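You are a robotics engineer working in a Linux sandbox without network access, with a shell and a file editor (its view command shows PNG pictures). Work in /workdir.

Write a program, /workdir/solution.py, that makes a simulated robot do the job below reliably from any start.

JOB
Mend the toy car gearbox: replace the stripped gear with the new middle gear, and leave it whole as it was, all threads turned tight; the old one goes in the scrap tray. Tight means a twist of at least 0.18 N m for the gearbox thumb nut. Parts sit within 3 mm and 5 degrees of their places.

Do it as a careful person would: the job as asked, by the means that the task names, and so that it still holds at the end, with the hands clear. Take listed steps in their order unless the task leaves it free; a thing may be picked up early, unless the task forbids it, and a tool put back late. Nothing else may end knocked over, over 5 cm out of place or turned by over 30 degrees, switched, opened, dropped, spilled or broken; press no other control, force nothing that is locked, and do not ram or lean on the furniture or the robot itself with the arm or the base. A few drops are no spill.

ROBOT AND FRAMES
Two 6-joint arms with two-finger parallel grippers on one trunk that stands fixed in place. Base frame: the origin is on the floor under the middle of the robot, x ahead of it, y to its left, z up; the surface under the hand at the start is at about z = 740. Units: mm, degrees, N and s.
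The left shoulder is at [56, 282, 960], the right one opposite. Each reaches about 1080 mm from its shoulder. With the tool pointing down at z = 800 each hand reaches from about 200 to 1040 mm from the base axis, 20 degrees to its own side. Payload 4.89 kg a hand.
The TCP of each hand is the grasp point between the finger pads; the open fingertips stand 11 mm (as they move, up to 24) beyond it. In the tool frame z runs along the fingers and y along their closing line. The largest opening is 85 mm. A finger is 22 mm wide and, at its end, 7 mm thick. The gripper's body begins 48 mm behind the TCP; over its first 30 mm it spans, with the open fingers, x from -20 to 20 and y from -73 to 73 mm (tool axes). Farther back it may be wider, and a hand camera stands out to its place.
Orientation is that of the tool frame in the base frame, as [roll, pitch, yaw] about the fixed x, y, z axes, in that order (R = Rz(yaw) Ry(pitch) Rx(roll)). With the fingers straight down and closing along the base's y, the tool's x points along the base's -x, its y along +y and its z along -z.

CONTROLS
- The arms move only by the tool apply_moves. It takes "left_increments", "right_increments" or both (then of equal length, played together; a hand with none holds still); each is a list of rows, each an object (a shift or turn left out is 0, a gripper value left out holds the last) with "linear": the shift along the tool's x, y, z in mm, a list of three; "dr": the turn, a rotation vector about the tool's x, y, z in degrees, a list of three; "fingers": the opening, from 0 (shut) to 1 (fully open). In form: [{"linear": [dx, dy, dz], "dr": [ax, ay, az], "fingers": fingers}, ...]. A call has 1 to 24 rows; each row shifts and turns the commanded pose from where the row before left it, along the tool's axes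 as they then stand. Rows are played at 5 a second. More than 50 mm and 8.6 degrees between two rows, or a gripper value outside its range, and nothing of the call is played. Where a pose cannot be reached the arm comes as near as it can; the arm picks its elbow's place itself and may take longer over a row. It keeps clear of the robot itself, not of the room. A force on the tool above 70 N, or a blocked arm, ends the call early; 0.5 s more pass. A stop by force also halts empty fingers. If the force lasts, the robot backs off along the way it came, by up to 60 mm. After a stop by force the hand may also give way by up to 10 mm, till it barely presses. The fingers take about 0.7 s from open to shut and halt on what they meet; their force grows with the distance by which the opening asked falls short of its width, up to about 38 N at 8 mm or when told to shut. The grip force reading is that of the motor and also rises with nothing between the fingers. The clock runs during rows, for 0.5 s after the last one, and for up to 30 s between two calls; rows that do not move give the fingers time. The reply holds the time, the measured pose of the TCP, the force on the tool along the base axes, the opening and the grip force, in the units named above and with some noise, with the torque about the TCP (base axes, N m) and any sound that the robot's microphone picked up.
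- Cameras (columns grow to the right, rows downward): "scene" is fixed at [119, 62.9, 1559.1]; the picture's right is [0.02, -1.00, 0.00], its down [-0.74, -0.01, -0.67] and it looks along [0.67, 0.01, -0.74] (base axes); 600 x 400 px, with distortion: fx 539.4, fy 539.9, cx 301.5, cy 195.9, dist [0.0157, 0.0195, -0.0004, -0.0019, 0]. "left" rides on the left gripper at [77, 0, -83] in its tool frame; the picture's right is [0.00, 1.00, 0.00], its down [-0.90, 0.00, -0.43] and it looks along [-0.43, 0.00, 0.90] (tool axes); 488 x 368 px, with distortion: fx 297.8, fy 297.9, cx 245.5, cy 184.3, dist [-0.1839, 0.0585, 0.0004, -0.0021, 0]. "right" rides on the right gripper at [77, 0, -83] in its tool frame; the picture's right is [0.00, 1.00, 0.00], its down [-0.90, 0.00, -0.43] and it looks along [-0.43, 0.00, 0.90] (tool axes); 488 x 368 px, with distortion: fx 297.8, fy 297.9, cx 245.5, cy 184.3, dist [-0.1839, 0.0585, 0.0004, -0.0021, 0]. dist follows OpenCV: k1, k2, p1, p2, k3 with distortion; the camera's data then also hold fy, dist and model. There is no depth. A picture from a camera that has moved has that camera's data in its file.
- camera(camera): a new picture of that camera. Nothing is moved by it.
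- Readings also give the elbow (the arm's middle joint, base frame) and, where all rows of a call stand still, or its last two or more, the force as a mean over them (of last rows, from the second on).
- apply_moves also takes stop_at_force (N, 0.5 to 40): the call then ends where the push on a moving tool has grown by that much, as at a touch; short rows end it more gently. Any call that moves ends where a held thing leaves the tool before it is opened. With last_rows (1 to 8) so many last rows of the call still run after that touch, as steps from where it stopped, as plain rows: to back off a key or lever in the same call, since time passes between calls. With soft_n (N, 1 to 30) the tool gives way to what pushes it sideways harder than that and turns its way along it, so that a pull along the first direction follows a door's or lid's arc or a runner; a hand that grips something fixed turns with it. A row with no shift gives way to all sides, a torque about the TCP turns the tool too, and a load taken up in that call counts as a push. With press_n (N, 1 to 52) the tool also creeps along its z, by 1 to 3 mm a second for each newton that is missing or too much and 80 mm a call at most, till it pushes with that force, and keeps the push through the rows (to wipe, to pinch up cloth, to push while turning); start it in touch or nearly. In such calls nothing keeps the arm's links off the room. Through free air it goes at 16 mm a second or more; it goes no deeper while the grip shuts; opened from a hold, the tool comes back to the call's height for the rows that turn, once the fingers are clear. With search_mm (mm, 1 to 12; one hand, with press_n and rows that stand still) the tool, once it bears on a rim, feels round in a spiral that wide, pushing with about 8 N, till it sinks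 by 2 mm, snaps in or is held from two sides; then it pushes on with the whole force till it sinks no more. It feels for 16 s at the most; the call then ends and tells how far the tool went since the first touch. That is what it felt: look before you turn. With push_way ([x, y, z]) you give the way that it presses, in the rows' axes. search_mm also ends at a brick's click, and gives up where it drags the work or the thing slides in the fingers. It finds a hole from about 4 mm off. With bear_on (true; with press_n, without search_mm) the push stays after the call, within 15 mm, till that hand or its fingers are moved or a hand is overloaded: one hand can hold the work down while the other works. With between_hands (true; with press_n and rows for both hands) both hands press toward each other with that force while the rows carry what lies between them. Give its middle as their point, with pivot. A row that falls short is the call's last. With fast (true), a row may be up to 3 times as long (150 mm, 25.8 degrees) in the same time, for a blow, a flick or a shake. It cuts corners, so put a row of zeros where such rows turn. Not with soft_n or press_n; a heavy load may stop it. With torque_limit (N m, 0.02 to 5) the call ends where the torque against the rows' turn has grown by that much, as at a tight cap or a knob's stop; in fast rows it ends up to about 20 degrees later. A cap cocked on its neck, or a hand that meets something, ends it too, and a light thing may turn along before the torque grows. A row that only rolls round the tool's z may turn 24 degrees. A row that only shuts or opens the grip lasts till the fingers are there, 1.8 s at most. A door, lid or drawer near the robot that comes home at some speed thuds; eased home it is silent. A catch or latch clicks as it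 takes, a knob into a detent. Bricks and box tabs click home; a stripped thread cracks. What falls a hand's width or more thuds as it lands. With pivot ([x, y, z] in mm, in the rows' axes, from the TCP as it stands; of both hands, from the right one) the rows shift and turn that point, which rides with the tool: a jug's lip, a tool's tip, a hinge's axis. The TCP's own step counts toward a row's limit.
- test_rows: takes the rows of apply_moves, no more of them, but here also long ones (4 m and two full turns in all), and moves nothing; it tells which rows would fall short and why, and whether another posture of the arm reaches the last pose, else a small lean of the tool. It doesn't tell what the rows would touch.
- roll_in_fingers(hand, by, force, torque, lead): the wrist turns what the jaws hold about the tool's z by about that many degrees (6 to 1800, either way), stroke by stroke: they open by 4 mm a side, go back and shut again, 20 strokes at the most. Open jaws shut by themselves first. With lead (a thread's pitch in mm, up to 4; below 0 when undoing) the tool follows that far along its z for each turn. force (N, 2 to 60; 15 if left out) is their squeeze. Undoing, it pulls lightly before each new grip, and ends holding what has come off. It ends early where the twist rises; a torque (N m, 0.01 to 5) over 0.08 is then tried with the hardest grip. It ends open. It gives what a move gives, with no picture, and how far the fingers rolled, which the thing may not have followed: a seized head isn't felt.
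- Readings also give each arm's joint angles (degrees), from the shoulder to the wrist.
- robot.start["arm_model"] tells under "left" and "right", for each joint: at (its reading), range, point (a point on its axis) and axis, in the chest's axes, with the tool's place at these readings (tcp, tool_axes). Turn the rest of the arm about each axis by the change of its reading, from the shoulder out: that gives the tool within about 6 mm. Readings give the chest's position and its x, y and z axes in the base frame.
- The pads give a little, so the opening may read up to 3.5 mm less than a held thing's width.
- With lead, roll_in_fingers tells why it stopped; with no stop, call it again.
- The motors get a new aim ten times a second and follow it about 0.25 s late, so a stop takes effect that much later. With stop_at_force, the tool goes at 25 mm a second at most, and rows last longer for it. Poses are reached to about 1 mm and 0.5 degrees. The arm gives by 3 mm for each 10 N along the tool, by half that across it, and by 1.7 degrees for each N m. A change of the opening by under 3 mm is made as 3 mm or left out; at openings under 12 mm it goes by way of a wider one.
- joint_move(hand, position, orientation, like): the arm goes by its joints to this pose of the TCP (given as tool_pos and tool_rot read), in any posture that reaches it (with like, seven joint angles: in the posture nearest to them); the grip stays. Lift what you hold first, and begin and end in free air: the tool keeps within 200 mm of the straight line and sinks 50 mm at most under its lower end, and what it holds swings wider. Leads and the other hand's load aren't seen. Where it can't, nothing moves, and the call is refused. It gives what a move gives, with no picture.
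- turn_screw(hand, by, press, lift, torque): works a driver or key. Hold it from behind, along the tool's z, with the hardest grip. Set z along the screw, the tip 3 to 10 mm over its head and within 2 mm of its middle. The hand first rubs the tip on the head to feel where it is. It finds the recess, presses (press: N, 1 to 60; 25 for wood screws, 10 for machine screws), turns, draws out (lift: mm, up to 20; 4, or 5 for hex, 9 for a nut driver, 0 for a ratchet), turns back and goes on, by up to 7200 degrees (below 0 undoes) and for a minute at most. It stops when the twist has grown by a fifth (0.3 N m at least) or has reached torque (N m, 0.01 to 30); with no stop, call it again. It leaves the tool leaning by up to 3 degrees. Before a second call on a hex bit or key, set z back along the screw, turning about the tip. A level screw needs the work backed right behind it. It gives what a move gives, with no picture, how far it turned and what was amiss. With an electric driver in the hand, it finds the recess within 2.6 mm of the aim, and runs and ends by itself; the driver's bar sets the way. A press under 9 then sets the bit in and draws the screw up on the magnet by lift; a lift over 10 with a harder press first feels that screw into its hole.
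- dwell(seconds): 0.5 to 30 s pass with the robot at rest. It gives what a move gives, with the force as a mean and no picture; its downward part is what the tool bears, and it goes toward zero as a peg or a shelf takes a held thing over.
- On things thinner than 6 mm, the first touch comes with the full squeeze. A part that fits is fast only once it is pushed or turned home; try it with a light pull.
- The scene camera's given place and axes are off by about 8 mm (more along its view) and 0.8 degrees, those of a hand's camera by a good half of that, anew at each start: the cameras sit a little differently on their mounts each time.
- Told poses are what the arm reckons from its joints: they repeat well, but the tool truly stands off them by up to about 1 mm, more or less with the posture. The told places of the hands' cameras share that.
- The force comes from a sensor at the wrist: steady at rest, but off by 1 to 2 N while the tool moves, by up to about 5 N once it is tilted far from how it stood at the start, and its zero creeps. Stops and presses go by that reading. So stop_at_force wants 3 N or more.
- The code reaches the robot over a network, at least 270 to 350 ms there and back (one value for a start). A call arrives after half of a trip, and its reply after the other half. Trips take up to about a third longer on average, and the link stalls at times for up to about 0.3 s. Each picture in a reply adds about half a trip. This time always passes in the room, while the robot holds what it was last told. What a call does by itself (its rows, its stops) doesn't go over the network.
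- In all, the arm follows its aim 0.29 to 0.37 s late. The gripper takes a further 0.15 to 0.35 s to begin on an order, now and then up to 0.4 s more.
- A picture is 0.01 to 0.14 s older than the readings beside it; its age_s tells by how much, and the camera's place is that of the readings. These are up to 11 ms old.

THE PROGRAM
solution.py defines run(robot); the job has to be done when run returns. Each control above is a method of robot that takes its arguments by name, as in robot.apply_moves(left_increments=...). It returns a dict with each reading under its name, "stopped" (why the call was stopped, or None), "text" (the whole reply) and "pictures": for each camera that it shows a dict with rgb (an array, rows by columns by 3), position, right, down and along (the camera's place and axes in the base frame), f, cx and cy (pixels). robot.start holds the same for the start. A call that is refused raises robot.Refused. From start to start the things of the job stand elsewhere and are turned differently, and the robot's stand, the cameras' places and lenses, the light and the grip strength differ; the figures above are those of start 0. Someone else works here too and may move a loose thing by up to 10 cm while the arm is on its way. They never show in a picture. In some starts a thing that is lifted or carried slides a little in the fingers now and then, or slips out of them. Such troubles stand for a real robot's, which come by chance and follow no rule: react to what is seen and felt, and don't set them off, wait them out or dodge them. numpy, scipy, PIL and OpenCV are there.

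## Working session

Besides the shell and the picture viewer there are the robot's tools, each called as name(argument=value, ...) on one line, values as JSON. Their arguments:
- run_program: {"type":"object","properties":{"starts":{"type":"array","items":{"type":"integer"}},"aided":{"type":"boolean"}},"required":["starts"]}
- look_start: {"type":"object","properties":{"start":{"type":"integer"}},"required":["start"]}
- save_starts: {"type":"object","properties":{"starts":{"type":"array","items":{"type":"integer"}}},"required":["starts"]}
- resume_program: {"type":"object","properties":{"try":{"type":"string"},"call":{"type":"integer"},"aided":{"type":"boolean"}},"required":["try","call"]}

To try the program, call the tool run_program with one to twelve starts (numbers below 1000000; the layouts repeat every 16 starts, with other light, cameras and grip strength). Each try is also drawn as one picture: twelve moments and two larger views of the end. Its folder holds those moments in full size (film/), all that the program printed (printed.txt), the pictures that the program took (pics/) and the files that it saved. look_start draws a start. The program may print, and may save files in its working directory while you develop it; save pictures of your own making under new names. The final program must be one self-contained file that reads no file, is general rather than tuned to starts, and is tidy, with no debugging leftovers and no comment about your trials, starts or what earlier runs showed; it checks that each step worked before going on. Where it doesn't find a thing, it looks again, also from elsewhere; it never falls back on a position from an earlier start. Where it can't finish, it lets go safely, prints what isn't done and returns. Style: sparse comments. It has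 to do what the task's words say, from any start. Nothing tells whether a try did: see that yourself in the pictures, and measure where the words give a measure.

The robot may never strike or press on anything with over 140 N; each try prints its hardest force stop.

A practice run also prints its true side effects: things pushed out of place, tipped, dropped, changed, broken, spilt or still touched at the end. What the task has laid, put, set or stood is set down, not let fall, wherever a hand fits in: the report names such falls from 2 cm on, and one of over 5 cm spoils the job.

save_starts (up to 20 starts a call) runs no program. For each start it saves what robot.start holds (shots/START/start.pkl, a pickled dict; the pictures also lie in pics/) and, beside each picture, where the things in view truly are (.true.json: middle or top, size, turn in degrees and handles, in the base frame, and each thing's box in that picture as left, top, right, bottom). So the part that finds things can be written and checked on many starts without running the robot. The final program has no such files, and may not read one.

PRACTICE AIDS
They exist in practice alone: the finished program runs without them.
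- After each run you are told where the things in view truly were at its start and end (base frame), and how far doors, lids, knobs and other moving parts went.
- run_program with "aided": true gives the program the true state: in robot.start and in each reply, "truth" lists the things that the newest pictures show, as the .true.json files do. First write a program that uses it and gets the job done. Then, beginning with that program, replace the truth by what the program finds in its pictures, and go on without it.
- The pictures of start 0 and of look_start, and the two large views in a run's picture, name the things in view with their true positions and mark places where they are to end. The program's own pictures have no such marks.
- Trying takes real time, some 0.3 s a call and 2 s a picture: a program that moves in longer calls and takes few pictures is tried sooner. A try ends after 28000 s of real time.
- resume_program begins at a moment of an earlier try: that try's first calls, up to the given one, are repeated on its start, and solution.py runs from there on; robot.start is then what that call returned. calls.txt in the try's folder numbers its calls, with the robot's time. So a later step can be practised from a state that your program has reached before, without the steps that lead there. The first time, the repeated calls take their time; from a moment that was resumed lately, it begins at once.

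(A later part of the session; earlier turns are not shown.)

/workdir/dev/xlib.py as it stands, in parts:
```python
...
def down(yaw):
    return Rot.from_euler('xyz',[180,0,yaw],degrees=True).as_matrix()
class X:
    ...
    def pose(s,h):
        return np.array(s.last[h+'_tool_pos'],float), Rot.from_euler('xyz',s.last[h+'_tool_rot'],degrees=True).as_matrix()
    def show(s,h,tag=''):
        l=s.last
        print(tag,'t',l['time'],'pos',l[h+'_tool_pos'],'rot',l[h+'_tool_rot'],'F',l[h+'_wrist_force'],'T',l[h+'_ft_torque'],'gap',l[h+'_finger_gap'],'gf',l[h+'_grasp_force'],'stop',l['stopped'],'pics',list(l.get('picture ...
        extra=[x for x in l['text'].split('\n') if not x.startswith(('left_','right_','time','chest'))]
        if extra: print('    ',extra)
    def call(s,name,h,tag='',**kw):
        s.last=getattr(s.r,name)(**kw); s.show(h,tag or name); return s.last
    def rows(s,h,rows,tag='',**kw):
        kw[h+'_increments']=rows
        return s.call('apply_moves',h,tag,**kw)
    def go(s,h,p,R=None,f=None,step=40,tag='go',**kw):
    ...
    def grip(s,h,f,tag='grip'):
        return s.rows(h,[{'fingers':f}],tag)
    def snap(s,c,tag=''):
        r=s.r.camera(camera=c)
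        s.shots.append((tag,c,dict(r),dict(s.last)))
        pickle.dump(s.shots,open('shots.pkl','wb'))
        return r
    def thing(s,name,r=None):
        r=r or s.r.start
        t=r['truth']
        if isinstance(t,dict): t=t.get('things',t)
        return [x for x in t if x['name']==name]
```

View /workdir/pics/m.png

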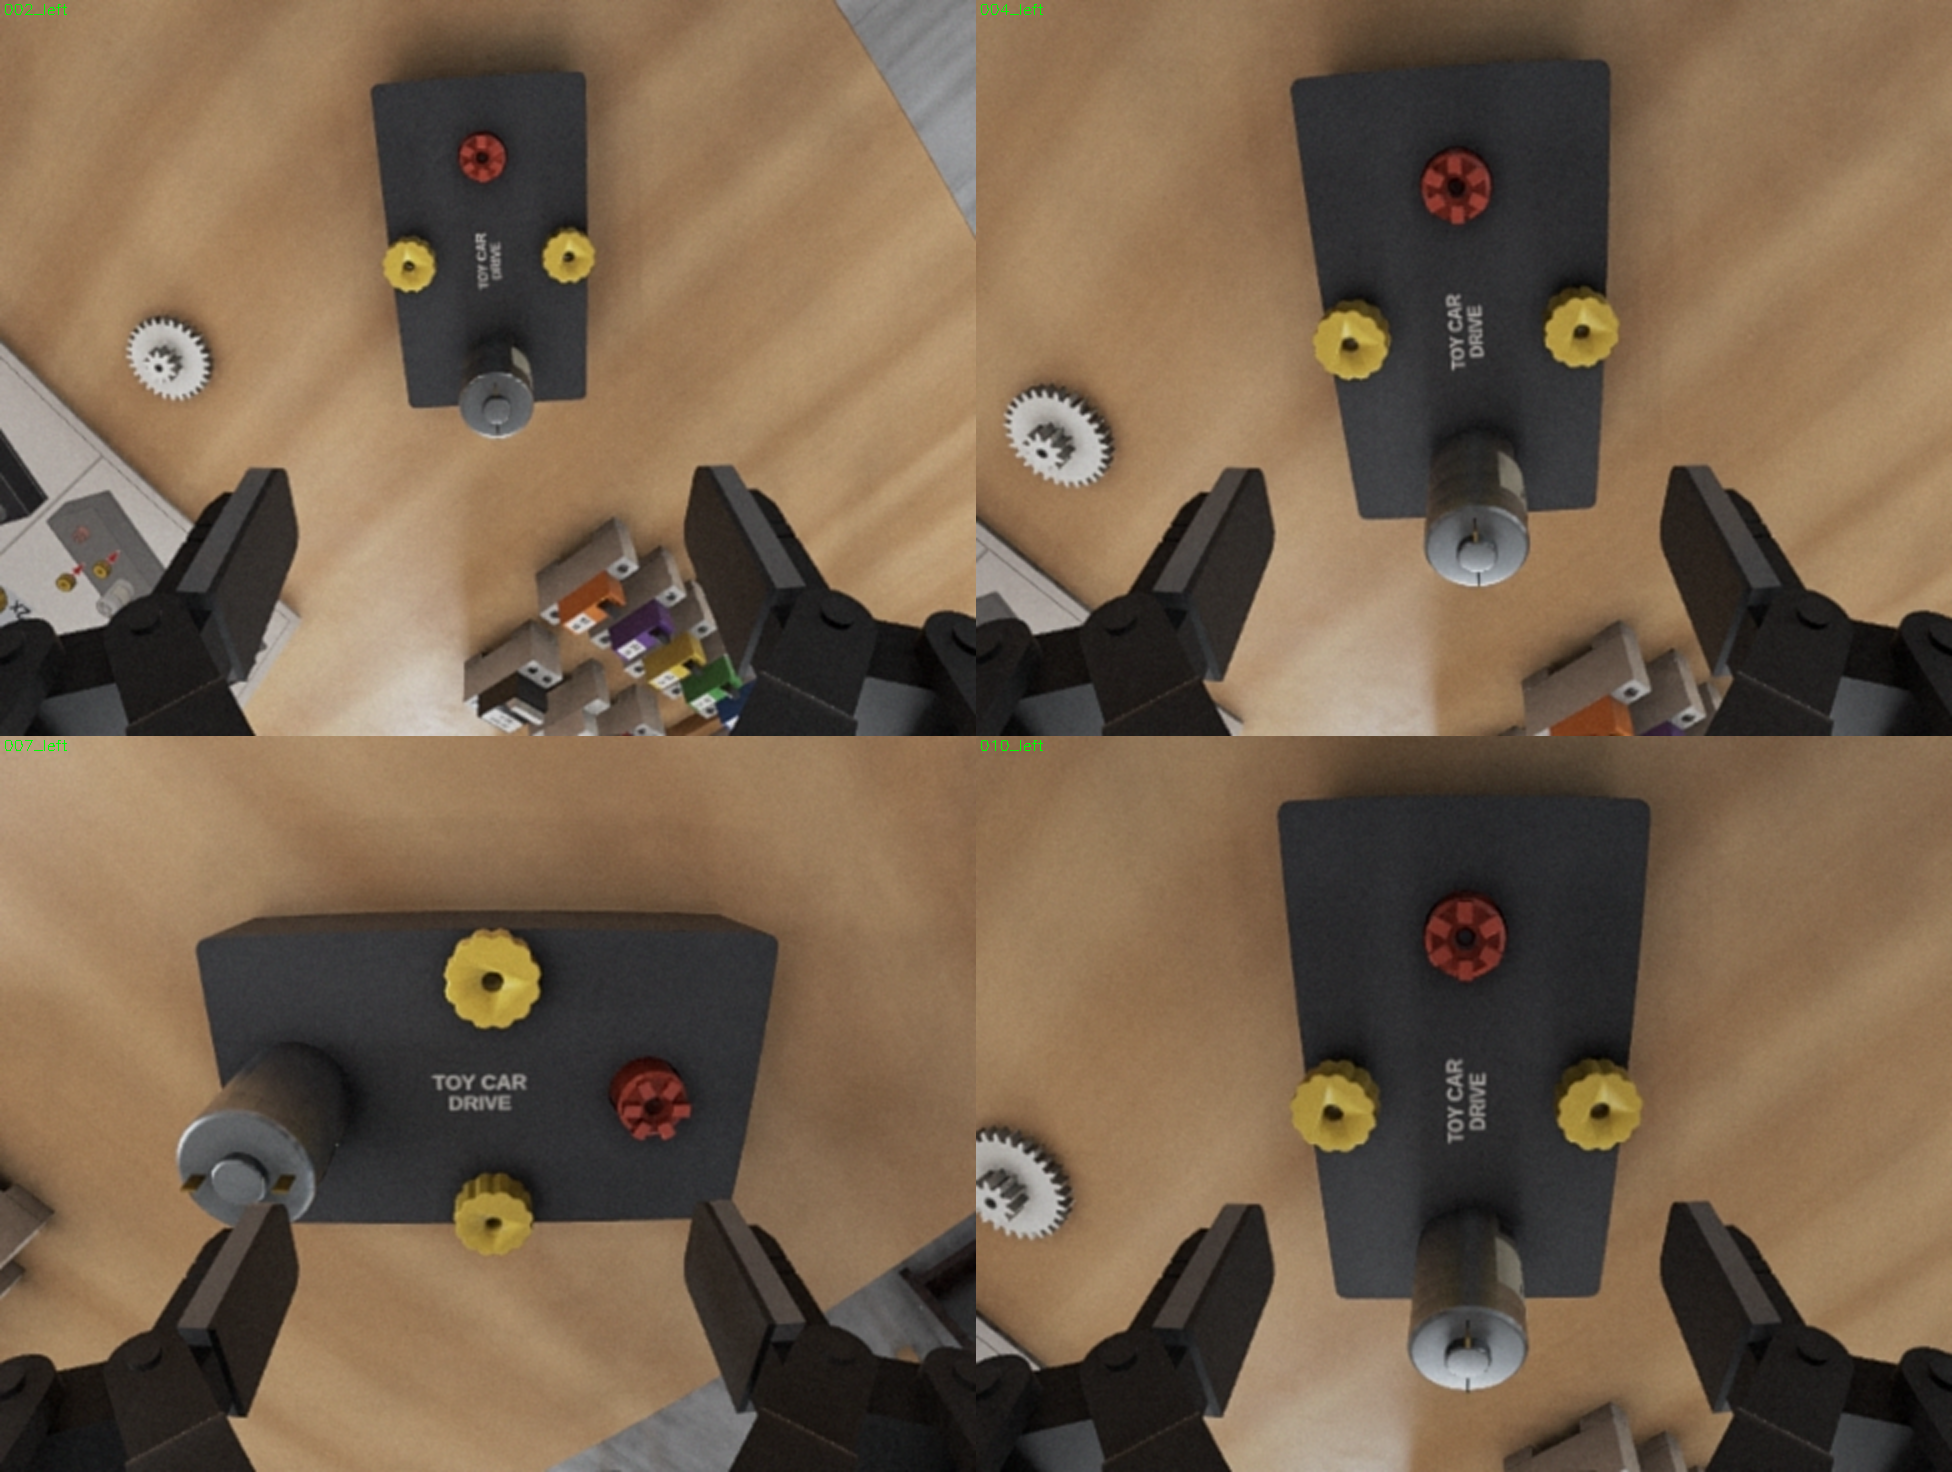

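View /workdir/pics/m2.png

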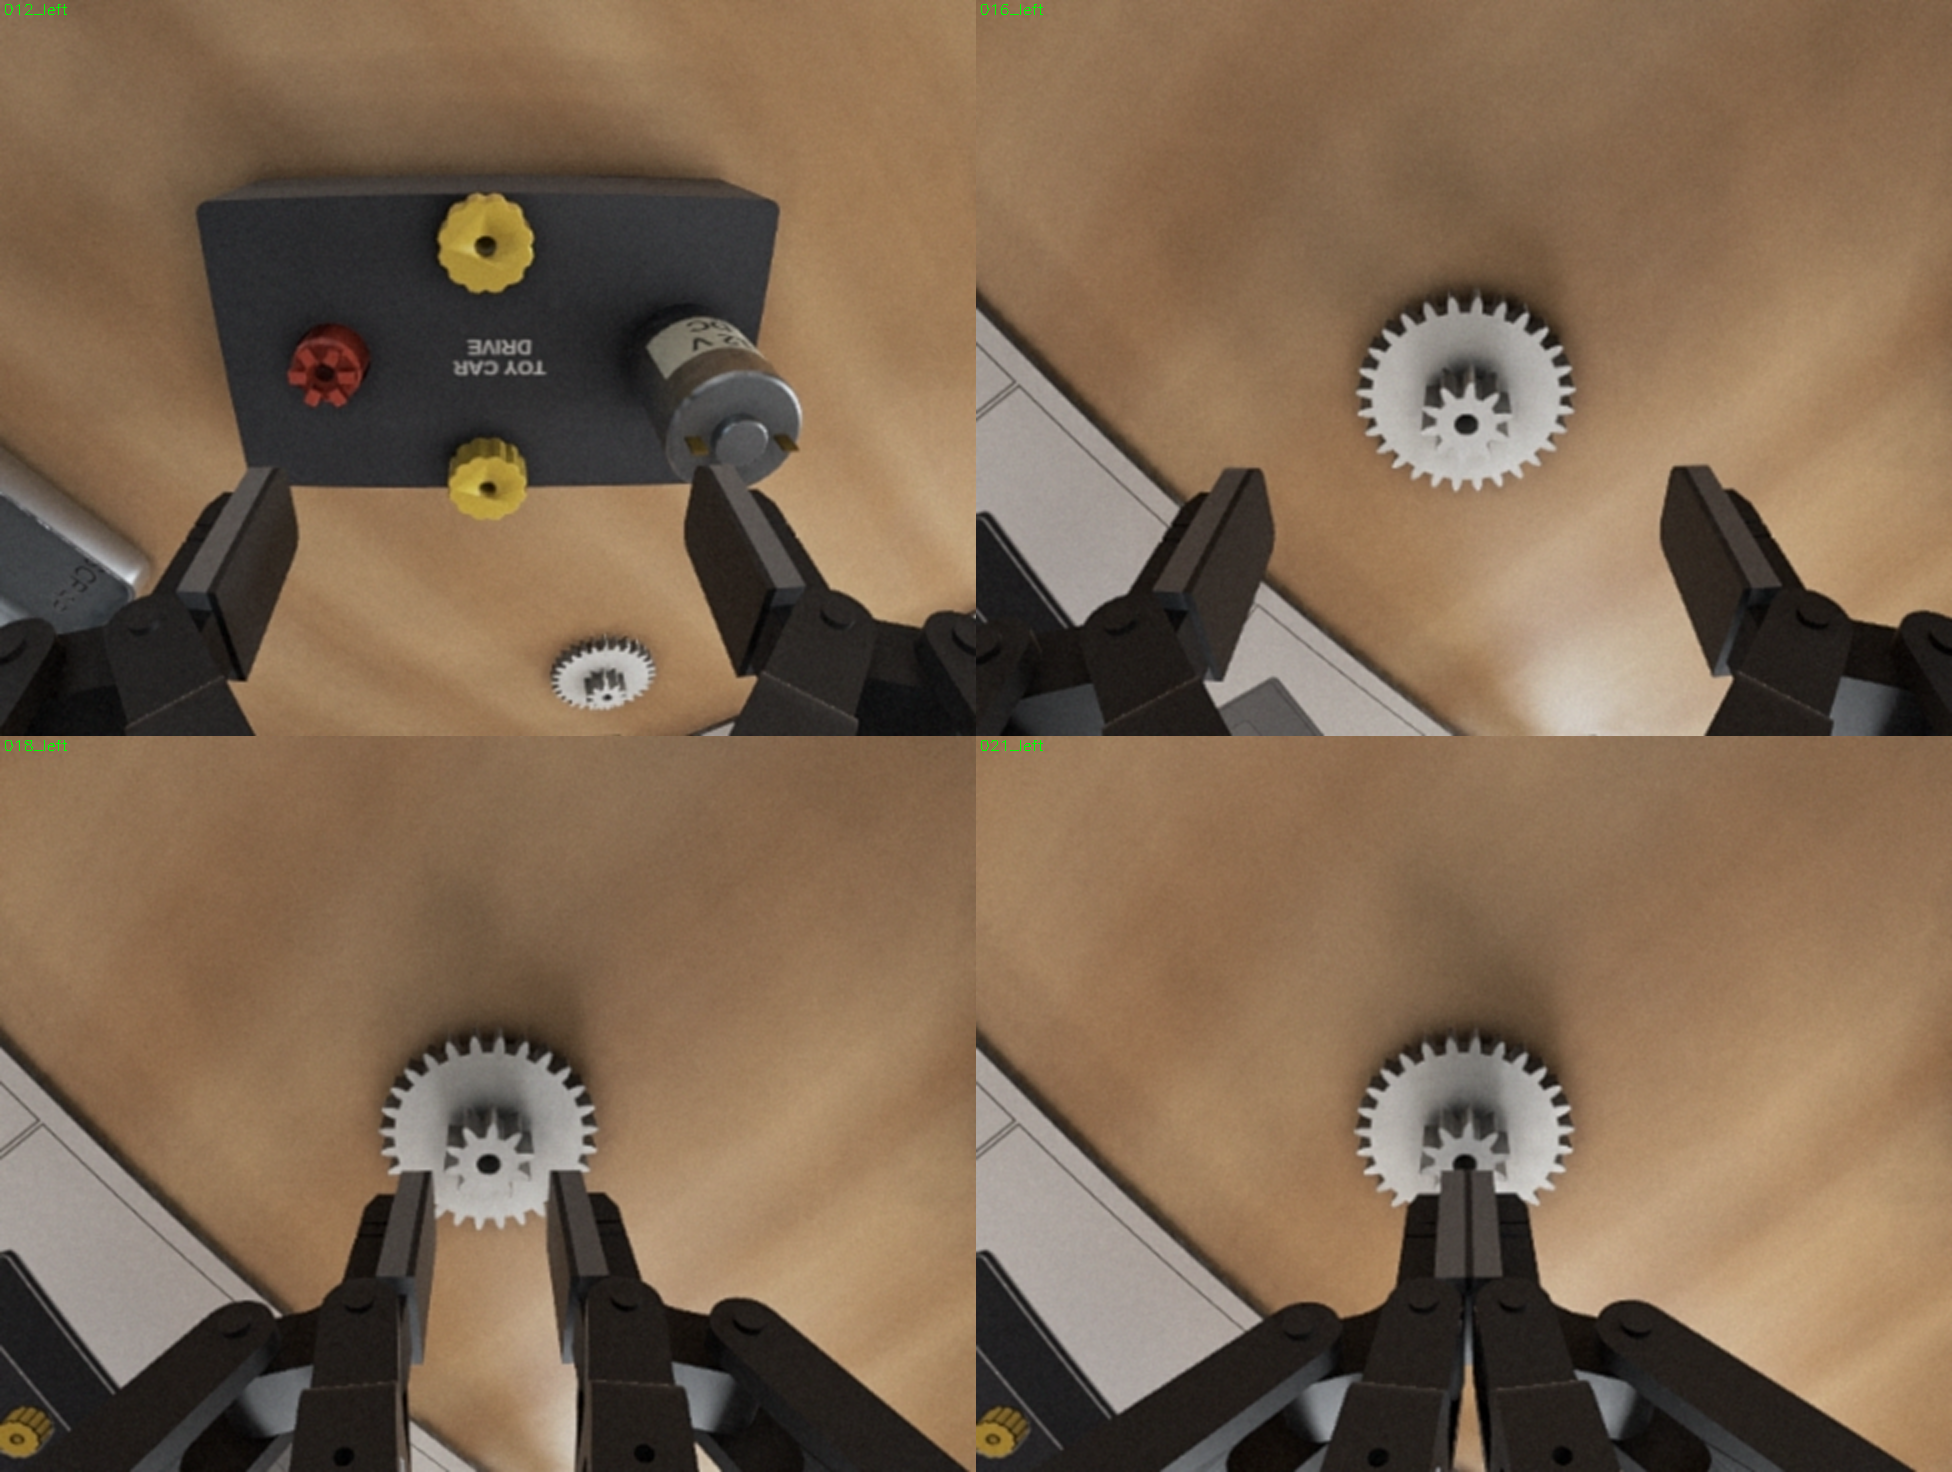

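View /workdir/pics/m3.png

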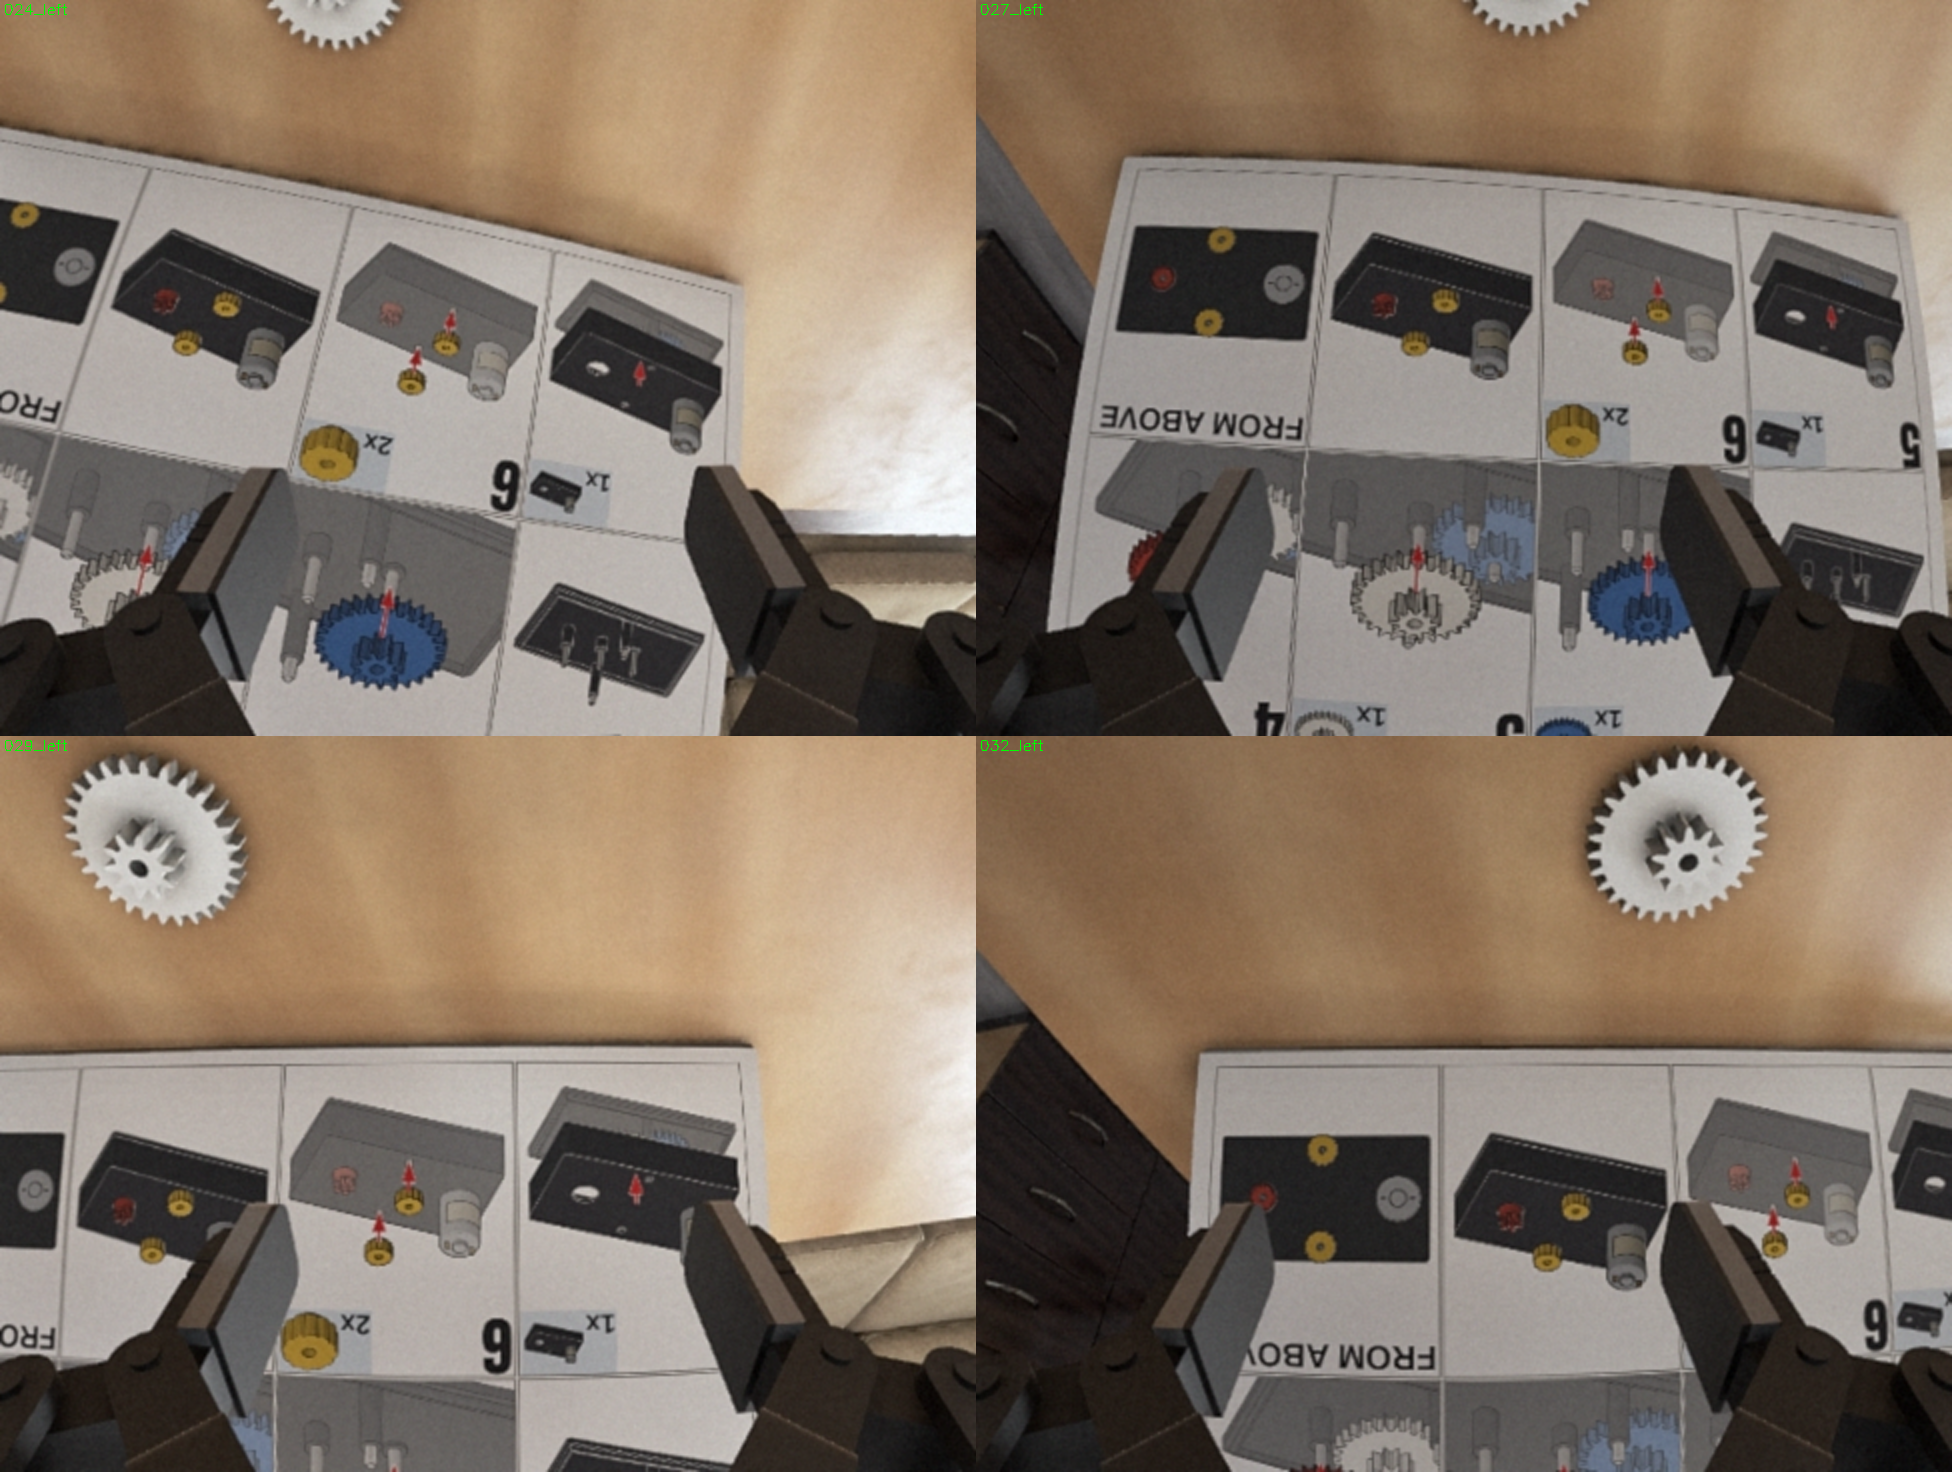

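```bash
cd /workdir; cat > dev/e2.py <<'EOF'
def run(robot):
    x=X(robot); h='left'
    b=x.thing('gearbox base')[0]; c=np.array(b['centre']); 
    n=x.thing('gearbox thumb nut')[0]['centre']
    x.go(h,[n[0],n[1],900],down(180),f=0.5)
    x.go(h,[n[0],n[1],840],down(180))
    x.go(h,[n[0],n[1],812],down(180),stop_at_force=5); x.snap(h)
    x.grip(h,0.2); x.snap(h)
    for i in range(8):
        x.call('roll_in_fingers',h,hand=h,by=-360,force=30,lead=-1)
        r=x.snap(h); print([(t['name'],t.get('centre'),t['yaw']) for t in r['truth']])
        if x.last[h+'_grasp_force']>5: break
EOF
cat dev/xlib.py dev/e2.py > solution.py
```

```text
(no output)
```

run_program(starts=[2], aided=true)

```text
start 2: the program ran to its end; ended at 261 s after 20 calls; force stops 0; side effects: drive nut0 is still touched; picture: runs/004_start2/film.png
truly, at the start (base frame, mm): gearbox base middle [671.0, 39.0, 766.0], turned -177.0 degrees; middle gear middle [748.0, -174.0, 750.0], turned 84.0 degrees; drive gear middle [621.0, 36.0, 782.0], turned -177.0 degrees; gearbox cover middle [671.0, 39.0, 793.0], turned -177.0 degrees; gearbox thumb nut middle [668.0, 79.0, 793.0], turned -177.0 degrees; gearbox thumb nut middle [673.0, -1.0, 793.0], turned -177.0 degrees; scrap tray inside top [424.0, -99.0, 744.0], turned -135.0 degrees; gearbox leaflet middle [876.0, -321.0, 873.0], turned -145.0 degrees; circuit breaker middle [916.0, 110.0, 777.0], turned -135.0 degrees; circuit breaker middle [946.0, 150.0, 777.0], turned -135.0 degrees; scrap tray middle [424.0, -99.0, 751.0], turned -135.0 degrees
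truly, at the end (base frame, mm): gearbox base middle [672.0, 37.0, 766.0], turned -174.0 degrees; middle gear middle [748.0, -174.0, 750.0], turned 84.0 degrees; drive gear middle [621.0, 32.0, 782.0], turned -174.0 degrees; gearbox cover middle [672.0, 37.0, 793.0], turned -174.0 degrees; gearbox thumb nut middle [666.0, 77.0, 805.0], turned -52.0 degrees; gearbox thumb nut middle [675.0, -3.0, 793.0], turned -174.0 degrees; scrap tray inside top [424.0, -99.0, 744.0], turned -135.0 degrees; circuit breaker middle [916.0, 110.0, 777.0], turned -135.0 degrees; circuit breaker middle [946.0, 150.0, 777.0], turned -135.0 degrees; scrap tray middle [424.0, -99.0, 751.0], turned -135.0 degrees; gearbox leaflet middle [876.0, -321.0, 873.0], turned -145.0 degrees; circuit breaker middle [985.0, 182.0, 777.0], turned -135.0 degrees; earth leakage switch middle [1032.0, 57.0, 777.0], turned -135.0 degrees; circuit breaker middle [1018.0, 219.0, 777.0], turned -135.0 degrees; blank module middle [1080.0, 107.0, 773.0], turned -135.0 degrees; circuit breaker middle [1051.0, 257.0, 777.0], turned -135.0 degrees
reaker', [946.0, 150.0, 777.0], -135.0), ('scrap tray', [424.0, -99.0, 751.0], -135.0), ('gearbox leaflet', [876.0, -321.0, 873.0], -145.0), ('circuit breaker', [985.0, 182.0, 777.0], -135.0), ('earth leakage switch', [1032.0, 57.0, 777.0], -135.0), ('circuit breaker', [1018.0, 219.0, 777.0], -135.0), ('blank module', [1080.0, 107.0, 773.0], -135.0), ('circuit breaker', [1051.0, 257.0, 777.0], -135.0)]
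roll_in_fingers t 250.0 pos [665.6, 77.3, 818.9] rot [179.5, 2.9, 178.6] F [-0.2, -0.3, 0.1] T [0.03, -0.03, 0.02] gap 37.8 gf 0.2 stop None pics []
     ['fingers rolled: -360.0', 'strokes: 4']
[('gearbox base', [671.0, 38.0, 766.0], -174.0), ('middle gear', [748.0, -174.0, 750.0], 84.0), ('drive gear', [620.0, 33.0, 782.0], -174.0), ('gearbox cover', [671.0, 38.0, 793.0], -174.0), ('gearbox thumb nut', [666.0, 77.0, 799.0], 179.0), ('gearbox thumb nut', [674.0, -2.0, 793.0], -174.0), ('scrap tray inside', None, -135.0), ('circuit breaker', [916.0, 110.0, 777.0], -135.0), ('circuit breaker', [946.0, 150.0, 777.0], -135.0), ('scrap tray', [424.0, -99.0, 751.0], -135.0), ('gearbox leaflet', [876.0, -321.0, 873.0], -145.0), ('circuit breaker', [985.0, 182.0, 777.0], -135.0), ('earth leakage switch', [1032.0, 57.0, 777.0], -135.0), ('circuit breaker', [1018.0, 219.0, 777.0], -135.0), ('blank module', [1080.0, 107.0, 773.0], -135.0), ('circuit breaker', [1051.0, 257.0, 777.0], -135.0)]
roll_in_fingers t 260.0 pos [664.7, 77.7, 824.4] rot [-177.2, -1.4, -51.6] F [-0.4, 0.1, -0.5] T [-0.04, -0.08, 0.0] gap 25.0 gf 33.1 stop it has come off its thread and is still held pics []
     ['fingers rolled: -130.0', 'strokes: 2', 'stopped: it has come off its thread and is still held']
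[('gearbox base', [672.0, 37.0, 766.0], -174.0), ('middle gear', [748.0, -174.0, 750.0], 84.0), ('drive gear', [621.0, 32.0, 782.0], -174.0), ('gearbox cover', [672.0, 37.0, 793.0], -174.0), ('gearbox thumb nut', [666.0, 77.0, 805.0], -52.0), ('gearbox thumb nut', [675.0, -3.0, 793.0], -174.0), ('scrap tray inside', None, -135.0), ('circuit breaker', [916.0, 110.0, 777.0], -135.0), ('circuit breaker', [946.0, 150.0, 777.0], -135.0), ('scrap tray', [424.0, -99.0, 751.0], -135.0), ('gearbox leaflet', [876.0, -321.0, 873.0], -145.0), ('circuit breaker', [985.0, 182.0, 777.0], -135.0), ('earth leakage switch', [1032.0, 57.0, 777.0], -135.0), ('circuit breaker', [1018.0, 219.0, 777.0], -135.0), ('blank module', [1080.0, 107.0, 773.0], -135.0), ('circuit breaker', [1051.0, 257.0, 777.0], -135.0)]
```

```bash
cd /workdir; cat $(ls -d runs/* | tail -1)/printed.txt
```

```text
go t 2.3 pos [667.7, 79.1, 900.3] rot [180.0, 0.2, -180.0] F [0.1, -0.3, 0.2] T [0.02, 0.01, 0.01] gap 42.5 gf 0.0 stop None pics []
     ["left joints allow a turn about the tool's z of: [190.0, -150.0]"]
go t 3.9 pos [667.9, 78.9, 839.9] rot [179.9, -0.2, 180.0] F [0.1, 0.3, 0.5] T [-0.06, 0.01, 0.0] gap 42.5 gf 0.1 stop None pics []
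     ["left joints allow a turn about the tool's z of: [190.0, -150.0]"]
go t 6.1 pos [668.2, 78.7, 811.2] rot [179.9, -0.3, 180.0] F [0.1, -0.1, 0.4] T [0.01, 0.0, -0.02] gap 42.5 gf 0.1 stop None pics []
     ["left joints allow a turn about the tool's z of: [190.0, -150.0]"]
grip t 9.1 pos [667.9, 78.8, 811.7] rot [-179.9, 0.1, 180.0] F [0.4, 0.0, 0.7] T [0.0, 0.04, 0.0] gap 25.4 gf 31.9 stop None pics []
     ["left joints allow a turn about the tool's z of: [190.0, -150.0]"]
roll_in_fingers t 48.6 pos [668.4, 79.3, 813.1] rot [-179.6, 0.1, 180.0] F [0.0, -0.1, 0.3] T [-0.01, -0.02, -0.01] gap 37.8 gf 0.1 stop None pics []
     ['fingers rolled: -360.0', 'strokes: 4']
[('gearbox base', [672.0, 39.0, 766.0], -177.0), ('middle gear', [748.0, -174.0, 750.0], 84.0), ('drive gear', [621.0, 36.0, 782.0], -177.0), ('gearbox cover', [672.0, 39.0, 793.0], -177.0), ('gearbox thumb nut', [668.0, 79.0, 794.0], -177.0), ('gearbox thumb nut', [673.0, -1.0, 793.0], -177.0), ('scrap tray inside', None, -135.0), ('circuit breaker', [916.0, 110.0, 777.0], -135.0), ('circuit breaker', [946.0, 150.0, 777.0], -135.0), ('scrap tray', [424.0, -99.0, 751.0], -135.0), ('gearbox leaflet', [876.0, -321.0, 873.0], -145.0), ('circuit breaker', [985.0, 182.0, 777.0], -135.0), ('earth leakage switch', [1032.0, 57.0, 777.0], -135.0), ('circuit breaker', [1018.0, 219.0, 777.0], -135.0), ('blank module', [1080.0, 107.0, 773.0], -135.0), ('circuit breaker', [1051.0, 257.0, 777.0], -135.0)]
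roll_in_fingers t 88.2 pos [668.3, 78.8, 814.5] rot [-179.5, 0.4, -179.9] F [0.1, -0.2, 0.0] T [0.04, -0.01, 0.01] gap 37.8 gf 0.0 stop None pics []
     ['fingers rolled: -360.0', 'strokes: 4']
[('gearbox base', [672.0, 39.0, 766.0], -177.0), ('middle gear', [748.0, -174.0, 750.0], 84.0), ('drive gear', [620.0, 35.0, 782.0], -177.0), ('gearbox cover', [672.0, 39.0, 793.0], -177.0), ('gearbox thumb nut', [668.0, 78.0, 795.0], -178.0), ('gearbox thumb nut', [673.0, -1.0, 793.0], -177.0), ('scrap tray inside', None, -135.0), ('circuit breaker', [916.0, 110.0, 777.0], -135.0), ('circuit breaker', [946.0, 150.0, 777.0], -135.0), ('scrap tray', [424.0, -99.0, 751.0], -135.0), ('gearbox leaflet', [876.0, -321.0, 873.0], -145.0), ('circuit breaker', [985.0, 182.0, 777.0], -135.0), ('earth leakage switch', [1032.0, 57.0, 777.0], -135.0), ('circuit breaker', [1018.0, 219.0, 777.0], -135.0), ('blank module', [1080.0, 107.0, 773.0], -135.0), ('circuit breaker', [1051.0, 257.0, 777.0], -135.0)]
roll_in_fingers t 128.8 pos [666.9, 78.4, 816.0] rot [-179.3, 0.8, 179.6] F [0.1, -0.6, 0.2] T [0.05, 0.0, 0.01] gap 37.8 gf 0.0 stop None pics []
     ['fingers rolled: -360.0', 'strokes: 4']
[('gearbox base', [671.0, 38.0, 766.0], -177.0), ('middle gear', [748.0, -174.0, 750.0], 84.0), ('drive gear', [620.0, 35.0, 782.0], -177.0), ('gearbox cover', [671.0, 38.0, 793.0], -177.0), ('gearbox thumb nut', [668.0, 78.0, 796.0], -179.0), ('gearbox thumb nut', [673.0, -2.0, 793.0], -177.0), ('scrap tray inside', None, -135.0), ('circuit breaker', [916.0, 110.0, 777.0], -135.0), ('circuit breaker', [946.0, 150.0, 777.0], -135.0), ('scrap tray', [424.0, -99.0, 751.0], -135.0), ('gearbox leaflet', [876.0, -321.0, 873.0], -145.0), ('circuit breaker', [985.0, 182.0, 777.0], -135.0), ('earth leakage switch',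 [1032.0, 57.0, 777.0], -135.0), ('circuit breaker', [1018.0, 219.0, 777.0], -135.0), ('blank module', [1080.0, 107.0, 773.0], -135.0), ('circuit breaker', [1051.0, 257.0, 777.0], -135.0)]
roll_in_fingers t 169.4 pos [666.5, 77.8, 817.7] rot [-179.4, 1.5, 179.4] F [0.0, 0.1, 0.1] T [-0.05, -0.01, 0.03] gap 37.8 gf 0.1 stop None pics []
     ['fingers rolled: -360.0', 'strokes: 4']
[('gearbox base', [671.0, 38.0, 766.0], -176.0), ('middle gear', [748.0, -174.0, 750.0], 84.0), ('drive gear', [620.0, 34.0, 782.0], -176.0), ('gearbox cover', [671.0, 38.0, 793.0], -176.0), ('gearbox thumb nut', [667.0, 77.0, 797.0], -180.0), ('gearbox thumb nut', [673.0, -2.0, 793.0], -176.0), ('scrap tray inside', None, -135.0), ('circuit breaker', [916.0, 110.0, 777.0], -135.0), ('circuit breaker', [946.0, 150.0, 777.0], -135.0), ('scrap tray', [424.0, -99.0, 751.0], -135.0), ('gearbox leaflet', [876.0, -321.0, 873.0], -145.0), ('circuit breaker', [985.0, 182.0, 777.0], -135.0), ('earth leakage switch', [1032.0, 57.0, 777.0], -135.0), ('circuit breaker', [1018.0, 219.0, 777.0], -135.0), ('blank module', [1080.0, 107.0, 773.0], -135.0), ('circuit breaker', [1051.0, 257.0, 777.0], -135.0)]
roll_in_fingers t 209.7 pos [666.8, 77.5, 818.6] rot [-179.8, 2.1, 179.0] F [0.0, 0.1, -0.2] T [-0.05, -0.03, 0.01] gap 37.8 gf 0.1 stop None pics []
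     ['fingers rolled: -360.0', 'strokes: 4']
[('gearbox base', [672.0, 38.0, 766.0], -175.0), ('middle gear', [748.0, -174.0, 750.0], 84.0), ('drive gear', [621.0, 33.0, 782.0], -175.0), ('gearbox cover', [672.0, 38.0, 793.0], -175.0), ('gearbox thumb nut', [667.0, 77.0, 798.0], 180.0), ('gearbox thumb nut', [674.0, -2.0, 793.0], -175.0), ('scrap tray inside', None, -135.0), ('circuit breaker', [916.0, 110.0, 777.0], -135.0), ('circuit breaker', [946.0, 150.0, 777.0], -135.0), ('scrap tray', [424.0, -99.0, 751.0], -135.0), ('gearbox leaflet', [876.0, -321.0, 873.0], -145.0), ('circuit breaker', [985.0, 182.0, 777.0], -135.0), ('earth leakage switch', [1032.0, 57.0, 777.0], -135.0), ('circuit breaker', [1018.0, 219.0, 777.0], -135.0), ('blank module', [1080.0, 107.0, 773.0], -135.0), ('circuit breaker', [1051.0, 257.0, 777.0], -135.0)]
roll_in_fingers t 250.0 pos [665.6, 77.3, 818.9] rot [179.5, 2.9, 178.6] F [-0.2, -0.3, 0.1] T [0.03, -0.03, 0.02] gap 37.8 gf 0.2 stop None pics []
     ['fingers rolled: -360.0', 'strokes: 4']
[('gearbox base', [671.0, 38.0, 766.0], -174.0), ('middle gear', [748.0, -174.0, 750.0], 84.0), ('drive gear', [620.0, 33.0, 782.0], -174.0), ('gearbox cover', [671.0, 38.0, 793.0], -174.0), ('gearbox thumb nut', [666.0, 77.0, 799.0], 179.0), ('gearbox thumb nut', [674.0, -2.0, 793.0], -174.0), ('scrap tray inside', None, -135.0), ('circuit breaker', [916.0, 110.0, 777.0], -135.0), ('circuit breaker', [946.0, 150.0, 777.0], -135.0), ('scrap tray', [424.0, -99.0, 751.0], -135.0), ('gearbox leaflet', [876.0, -321.0, 873.0], -145.0), ('circuit breaker', [985.0, 182.0, 777.0], -135.0), ('earth leakage switch', [1032.0, 57.0, 777.0], -135.0), ('circuit breaker', [1018.0, 219.0, 777.0], -135.0), ('blank module', [1080.0, 107.0, 773.0], -135.0), ('circuit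 breaker', [1051.0, 257.0, 777.0], -135.0)]
roll_in_fingers t 260.0 pos [664.7, 77.7, 824.4] rot [-177.2, -1.4, -51.6] F [-0.4, 0.1, -0.5] T [-0.04, -0.08, 0.0] gap 25.0 gf 33.1 stop it has come off its thread and is still held pics []
     ['fingers rolled: -130.0', 'strokes: 2', 'stopped: it has come off its thread and is still held']
[('gearbox base', [672.0, 37.0, 766.0], -174.0), ('middle gear', [748.0, -174.0, 750.0], 84.0), ('drive gear', [621.0, 32.0, 782.0], -174.0), ('gearbox cover', [672.0, 37.0, 793.0], -174.0), ('gearbox thumb nut', [666.0, 77.0, 805.0], -52.0), ('gearbox thumb nut', [675.0, -3.0, 793.0], -174.0), ('scrap tray inside', None, -135.0), ('circuit breaker', [916.0, 110.0, 777.0], -135.0), ('circuit breaker', [946.0, 150.0, 777.0], -135.0), ('scrap tray', [424.0, -99.0, 751.0], -135.0), ('gearbox leaflet', [876.0, -321.0, 873.0], -145.0), ('circuit breaker', [985.0, 182.0, 777.0], -135.0), ('earth leakage switch', [1032.0, 57.0, 777.0], -135.0), ('circuit breaker', [1018.0, 219.0, 777.0], -135.0), ('blank module', [1080.0, 107.0, 773.0], -135.0), ('circuit breaker', [1051.0, 257.0, 777.0], -135.0)]
```

```bash
cd /workdir; python3 - <<'EOF'
s=open('dev/xlib.py').read()
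s=s.replace("""print(tag,'t',l['time'],'pos',l[h+'_tool_pos'],'rot',l[h+'_tool_rot'],'F',l[h+'_wrist_force'],'T',l[h+'_ft_torque'],'gap',l[h+'_finger_gap'],'gf',l[h+'_grasp_force'],'stop',l['stopped'],'pics',list(l.get('pictures',{})))""",
"""j=lambda k:' '.join(str(v) for v in l[h+k])
        print(tag,l['time'],'P',j('_tool_pos'),'R',j('_tool_rot'),'F',j('_wrist_force'),'T',j('_ft_torque'),'gap',l[h+'_finger_gap'],l[h+'_grasp_force'],l['stopped'] or '')""")
s=s.replace("('left_','right_','time','chest')","('left_','right_','time','chest','left joints','right joints','stopped')")
s+='''    def truth(s,r):
        print('   TRUE',[(t['name'],t.get('centre'),t['yaw'],t.get('tilt')) for t in r['truth'] if 'gear' in t['name'] and 'leaf' not in t['name']])
'''
open('dev/xlib.py','w').write(s)
EOF
cat > dev/e3.py <<'EOF'
def run(robot):
    x=X(robot); h='left'
    x.show(h)
    p,R=x.pose(h)
    x.go(h,[p[0],p[1],880]); x.go(h,[p[0],p[1],880],down(180)); x.snap(h)
    x.go(h,[640,190,880]); 
    x.go(h,[640,190,780])
    for i in range(3): x.rows(h,[{}],'zero')
    for i in range(4): x.rows(h,[{'linear':[0.3,0,0]}],'x.3')
    for i in range(4): x.rows(h,[{'linear':[0,-0.3,0]}],'y-.3')
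    x.go(h,[640,190,760],stop_at_force=3)
    x.rows(h,[{}],'zero')
    x.grip(h,0.5)
    x.go(h,[640,190,880]); r=x.snap(h); x.truth(r)
    n=[675,-3]
    x.go(h,[n[0],n[1],880],down(180),f=0.5); r=x.snap(h); x.truth(r)
    x.go(h,[n[0],n[1],812],down(180))
    x.go(h,[n[0],n[1],812],down(180))
    t=time.time()
    for i in range(3):
        x.call('roll_in_fingers',h,hand=h,by=-1800,force=30,lead=-1)
        print(time.time()-t)
        if x.last[h+'_grasp_force']>5: break
    p,R=x.pose(h)
    x.go(h,[p[0],p[1],880]); x.go(h,[p[0],p[1],880],down(180)); r=x.snap(h); x.truth(r)
    x.go(h,[700,190,880]);x.go(h,[700,190,780]);x.go(h,[700,190,760],stop_at_force=3)
    x.grip(h,0.5)
    x.go(h,[700,190,900]); 
    x.go(h,[680,40,900],f=1); r=x.snap(h); x.truth(r)
EOF
cat dev/xlib.py dev/e3.py > solution.py
```

```text
(no output)
```

resume_program(try="004_start2", call=19, aided=true)

```text
start 2: the program ran to its end; ended at 517 s after 38 calls; force stops 0; side effects: none; picture: runs/005_start2/film.png
truly, at the start (base frame, mm): gearbox base middle [671.0, 39.0, 766.0], turned -177.0 degrees; middle gear middle [748.0, -174.0, 750.0], turned 84.0 degrees; drive gear middle [621.0, 36.0, 782.0], turned -177.0 degrees; gearbox cover middle [671.0, 39.0, 793.0], turned -177.0 degrees; gearbox thumb nut middle [668.0, 79.0, 793.0], turned -177.0 degrees; gearbox thumb nut middle [673.0, -1.0, 793.0], turned -177.0 degrees; scrap tray inside top [424.0, -99.0, 744.0], turned -135.0 degrees; gearbox leaflet middle [876.0, -321.0, 873.0], turned -145.0 degrees; circuit breaker middle [916.0, 110.0, 777.0], turned -135.0 degrees; circuit breaker middle [946.0, 150.0, 777.0], turned -135.0 degrees; scrap tray middle [424.0, -99.0, 751.0], turned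 -135.0 degrees
truly, at the end (base frame, mm): gearbox base middle [671.0, 36.0, 766.0], turned -174.0 degrees; middle gear middle [748.0, -174.0, 750.0], turned 84.0 degrees; drive gear middle [620.0, 30.0, 782.0], turned -174.0 degrees; gearbox cover middle [671.0, 36.0, 793.0], turned -174.0 degrees; gearbox thumb nut middle [639.0, 189.0, 748.0], turned -180.0 degrees; gearbox thumb nut middle [701.0, 190.0, 748.0], turned -180.0 degrees; scrap tray inside top [424.0, -99.0, 744.0], turned -135.0 degrees; circuit breaker middle [916.0, 110.0, 777.0], turned -135.0 degrees; circuit breaker middle [946.0, 150.0, 777.0], turned -135.0 degrees; scrap tray middle [424.0, -99.0, 751.0], turned -135.0 degrees; gearbox leaflet middle [876.0, -321.0, 873.0], turned -145.0 degrees; circuit breaker middle [985.0, 182.0, 777.0], turned -135.0 degrees; earth leakage switch middle [1032.0, 57.0, 777.0], turned -135.0 degrees; circuit breaker middle [1018.0, 219.0, 777.0], turned -135.0 degrees; blank module middle [1080.0, 107.0, 773.0], turned -135.0 degrees; circuit breaker middle [1051.0, 257.0, 777.0], turned -135.0 degrees
earbox cover', [672.0, 37.0, 793.0], -174.0, 0), ('gearbox thumb nut', [639.0, 189.0, 748.0], -180.0, 0), ('gearbox thumb nut', [675.0, -3.0, 793.0], -174.0, 0)]
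go 294.9 P 675.0 -2.3 812.2 R 179.9 0.1 -179.9 F 0.2 -0.7 0.5 T 0.09 0.01 0.01 gap 42.9 0.0 
go 296.1 P 675.4 -3.4 812.1 R -179.6 -0.1 179.6 F -0.4 -0.2 0.4 T 0.02 -0.07 0.01 gap 42.9 0.0 
roll_in_fingers 367.2 P 674.7 -4.4 815.2 R -179.3 -0.5 -50.2 F -0.3 0.1 -0.2 T -0.01 -0.06 0.0 gap 37.8 0.0 
     ['fingers rolled: -850.0', 'strokes: 6']
90.12412667274475
roll_in_fingers 434.3 P 673.8 -3.5 816.8 R -179.5 -0.1 -50.5 F 0.0 -0.1 0.0 T -0.02 -0.01 0.04 gap 37.8 0.2 
     ['fingers rolled: -720.0', 'strokes: 5']
171.10449934005737
roll_in_fingers 498.4 P 674.7 -4.3 823.6 R -179.4 -0.2 -50.7 F -0.3 0.1 -0.2 T 0.0 -0.06 -0.01 gap 25.0 33.1 it has come off its thread and is still held
     ['fingers rolled: -720.0', 'strokes: 5']
247.91571021080017
go 499.9 P 674.7 -4.1 880.1 R -179.4 -0.2 -50.7 F -0.5 -0.2 -0.3 T -0.01 -0.09 -0.01 gap 25.0 32.6 
go 504.4 P 674.6 -4.5 880.4 R -179.8 0.1 180.0 F 0.1 0.1 0.0 T -0.03 -0.01 0.0 gap 25.0 32.6 
   TRUE [('gearbox base', [671.0, 36.0, 766.0], -174.0, 0), ('middle gear', [748.0, -174.0, 750.0], 84.0, 0), ('drive gear', [620.0, 30.0, 782.0], -174.0, 0), ('gearbox cover', [671.0, 36.0, 793.0], -174.0, 0), ('gearbox thumb nut', [639.0, 189.0, 748.0], -180.0, 0), ('gearbox thumb nut', [676.0, -5.0, 861.0], -180.0, 1)]
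go 507.1 P 699.9 190.6 880.4 R -179.8 0.1 -179.9 F 0.0 -0.2 -0.2 T 0.01 -0.01 0.01 gap 25.0 32.7 
go 508.7 P 700.6 190.4 780.0 R -179.8 0.1 -179.9 F 0.1 0.1 0.2 T -0.01 -0.02 0.0 gap 25.0 32.8 
go 510.6 P 700.2 189.8 767.9 R -179.8 0.1 -179.9 F 0.2 -0.3 1.1 T 0.01 -0.05 0.03 gap 25.0 32.3 stopped in row 1 (left hand): the force on the tool changed by as much as was asked; the commanded pose now lies on the row's line, as far along as the tool got
grip 512.2 P 700.2 189.8 767.9 R -179.8 0.1 -179.9 F 0.0 0.1 0.1 T -0.03 -0.02 0.03 gap 42.9 0.0 
go 514.0 P 700.1 190.0 900.0 R -179.8 0.1 -179.9 F -0.5 0.0 -0.6 T -0.01 -0.09 0.0 gap 42.9 0.0 
go 516.5 P 679.7 39.4 899.6 R -179.9 0.0 -179.9 F 0.2 0.1 -0.1 T -0.04 0.02 0.0 gap 85.0 0.1 
   TRUE [('gearbox base', [671.0, 36.0, 766.0], -174.0, 0), ('middle gear', [748.0, -174.0, 750.0], 84.0, 0), ('drive gear', [620.0, 30.0, 782.0], -174.0, 0), ('gearbox cover', [671.0, 36.0, 793.0], -174.0, 0), ('gearbox thumb nut', [639.0, 189.0, 748.0], -180.0, 0), ('gearbox thumb nut', [701.0, 190.0, 748.0], -180.0, 0)]
```

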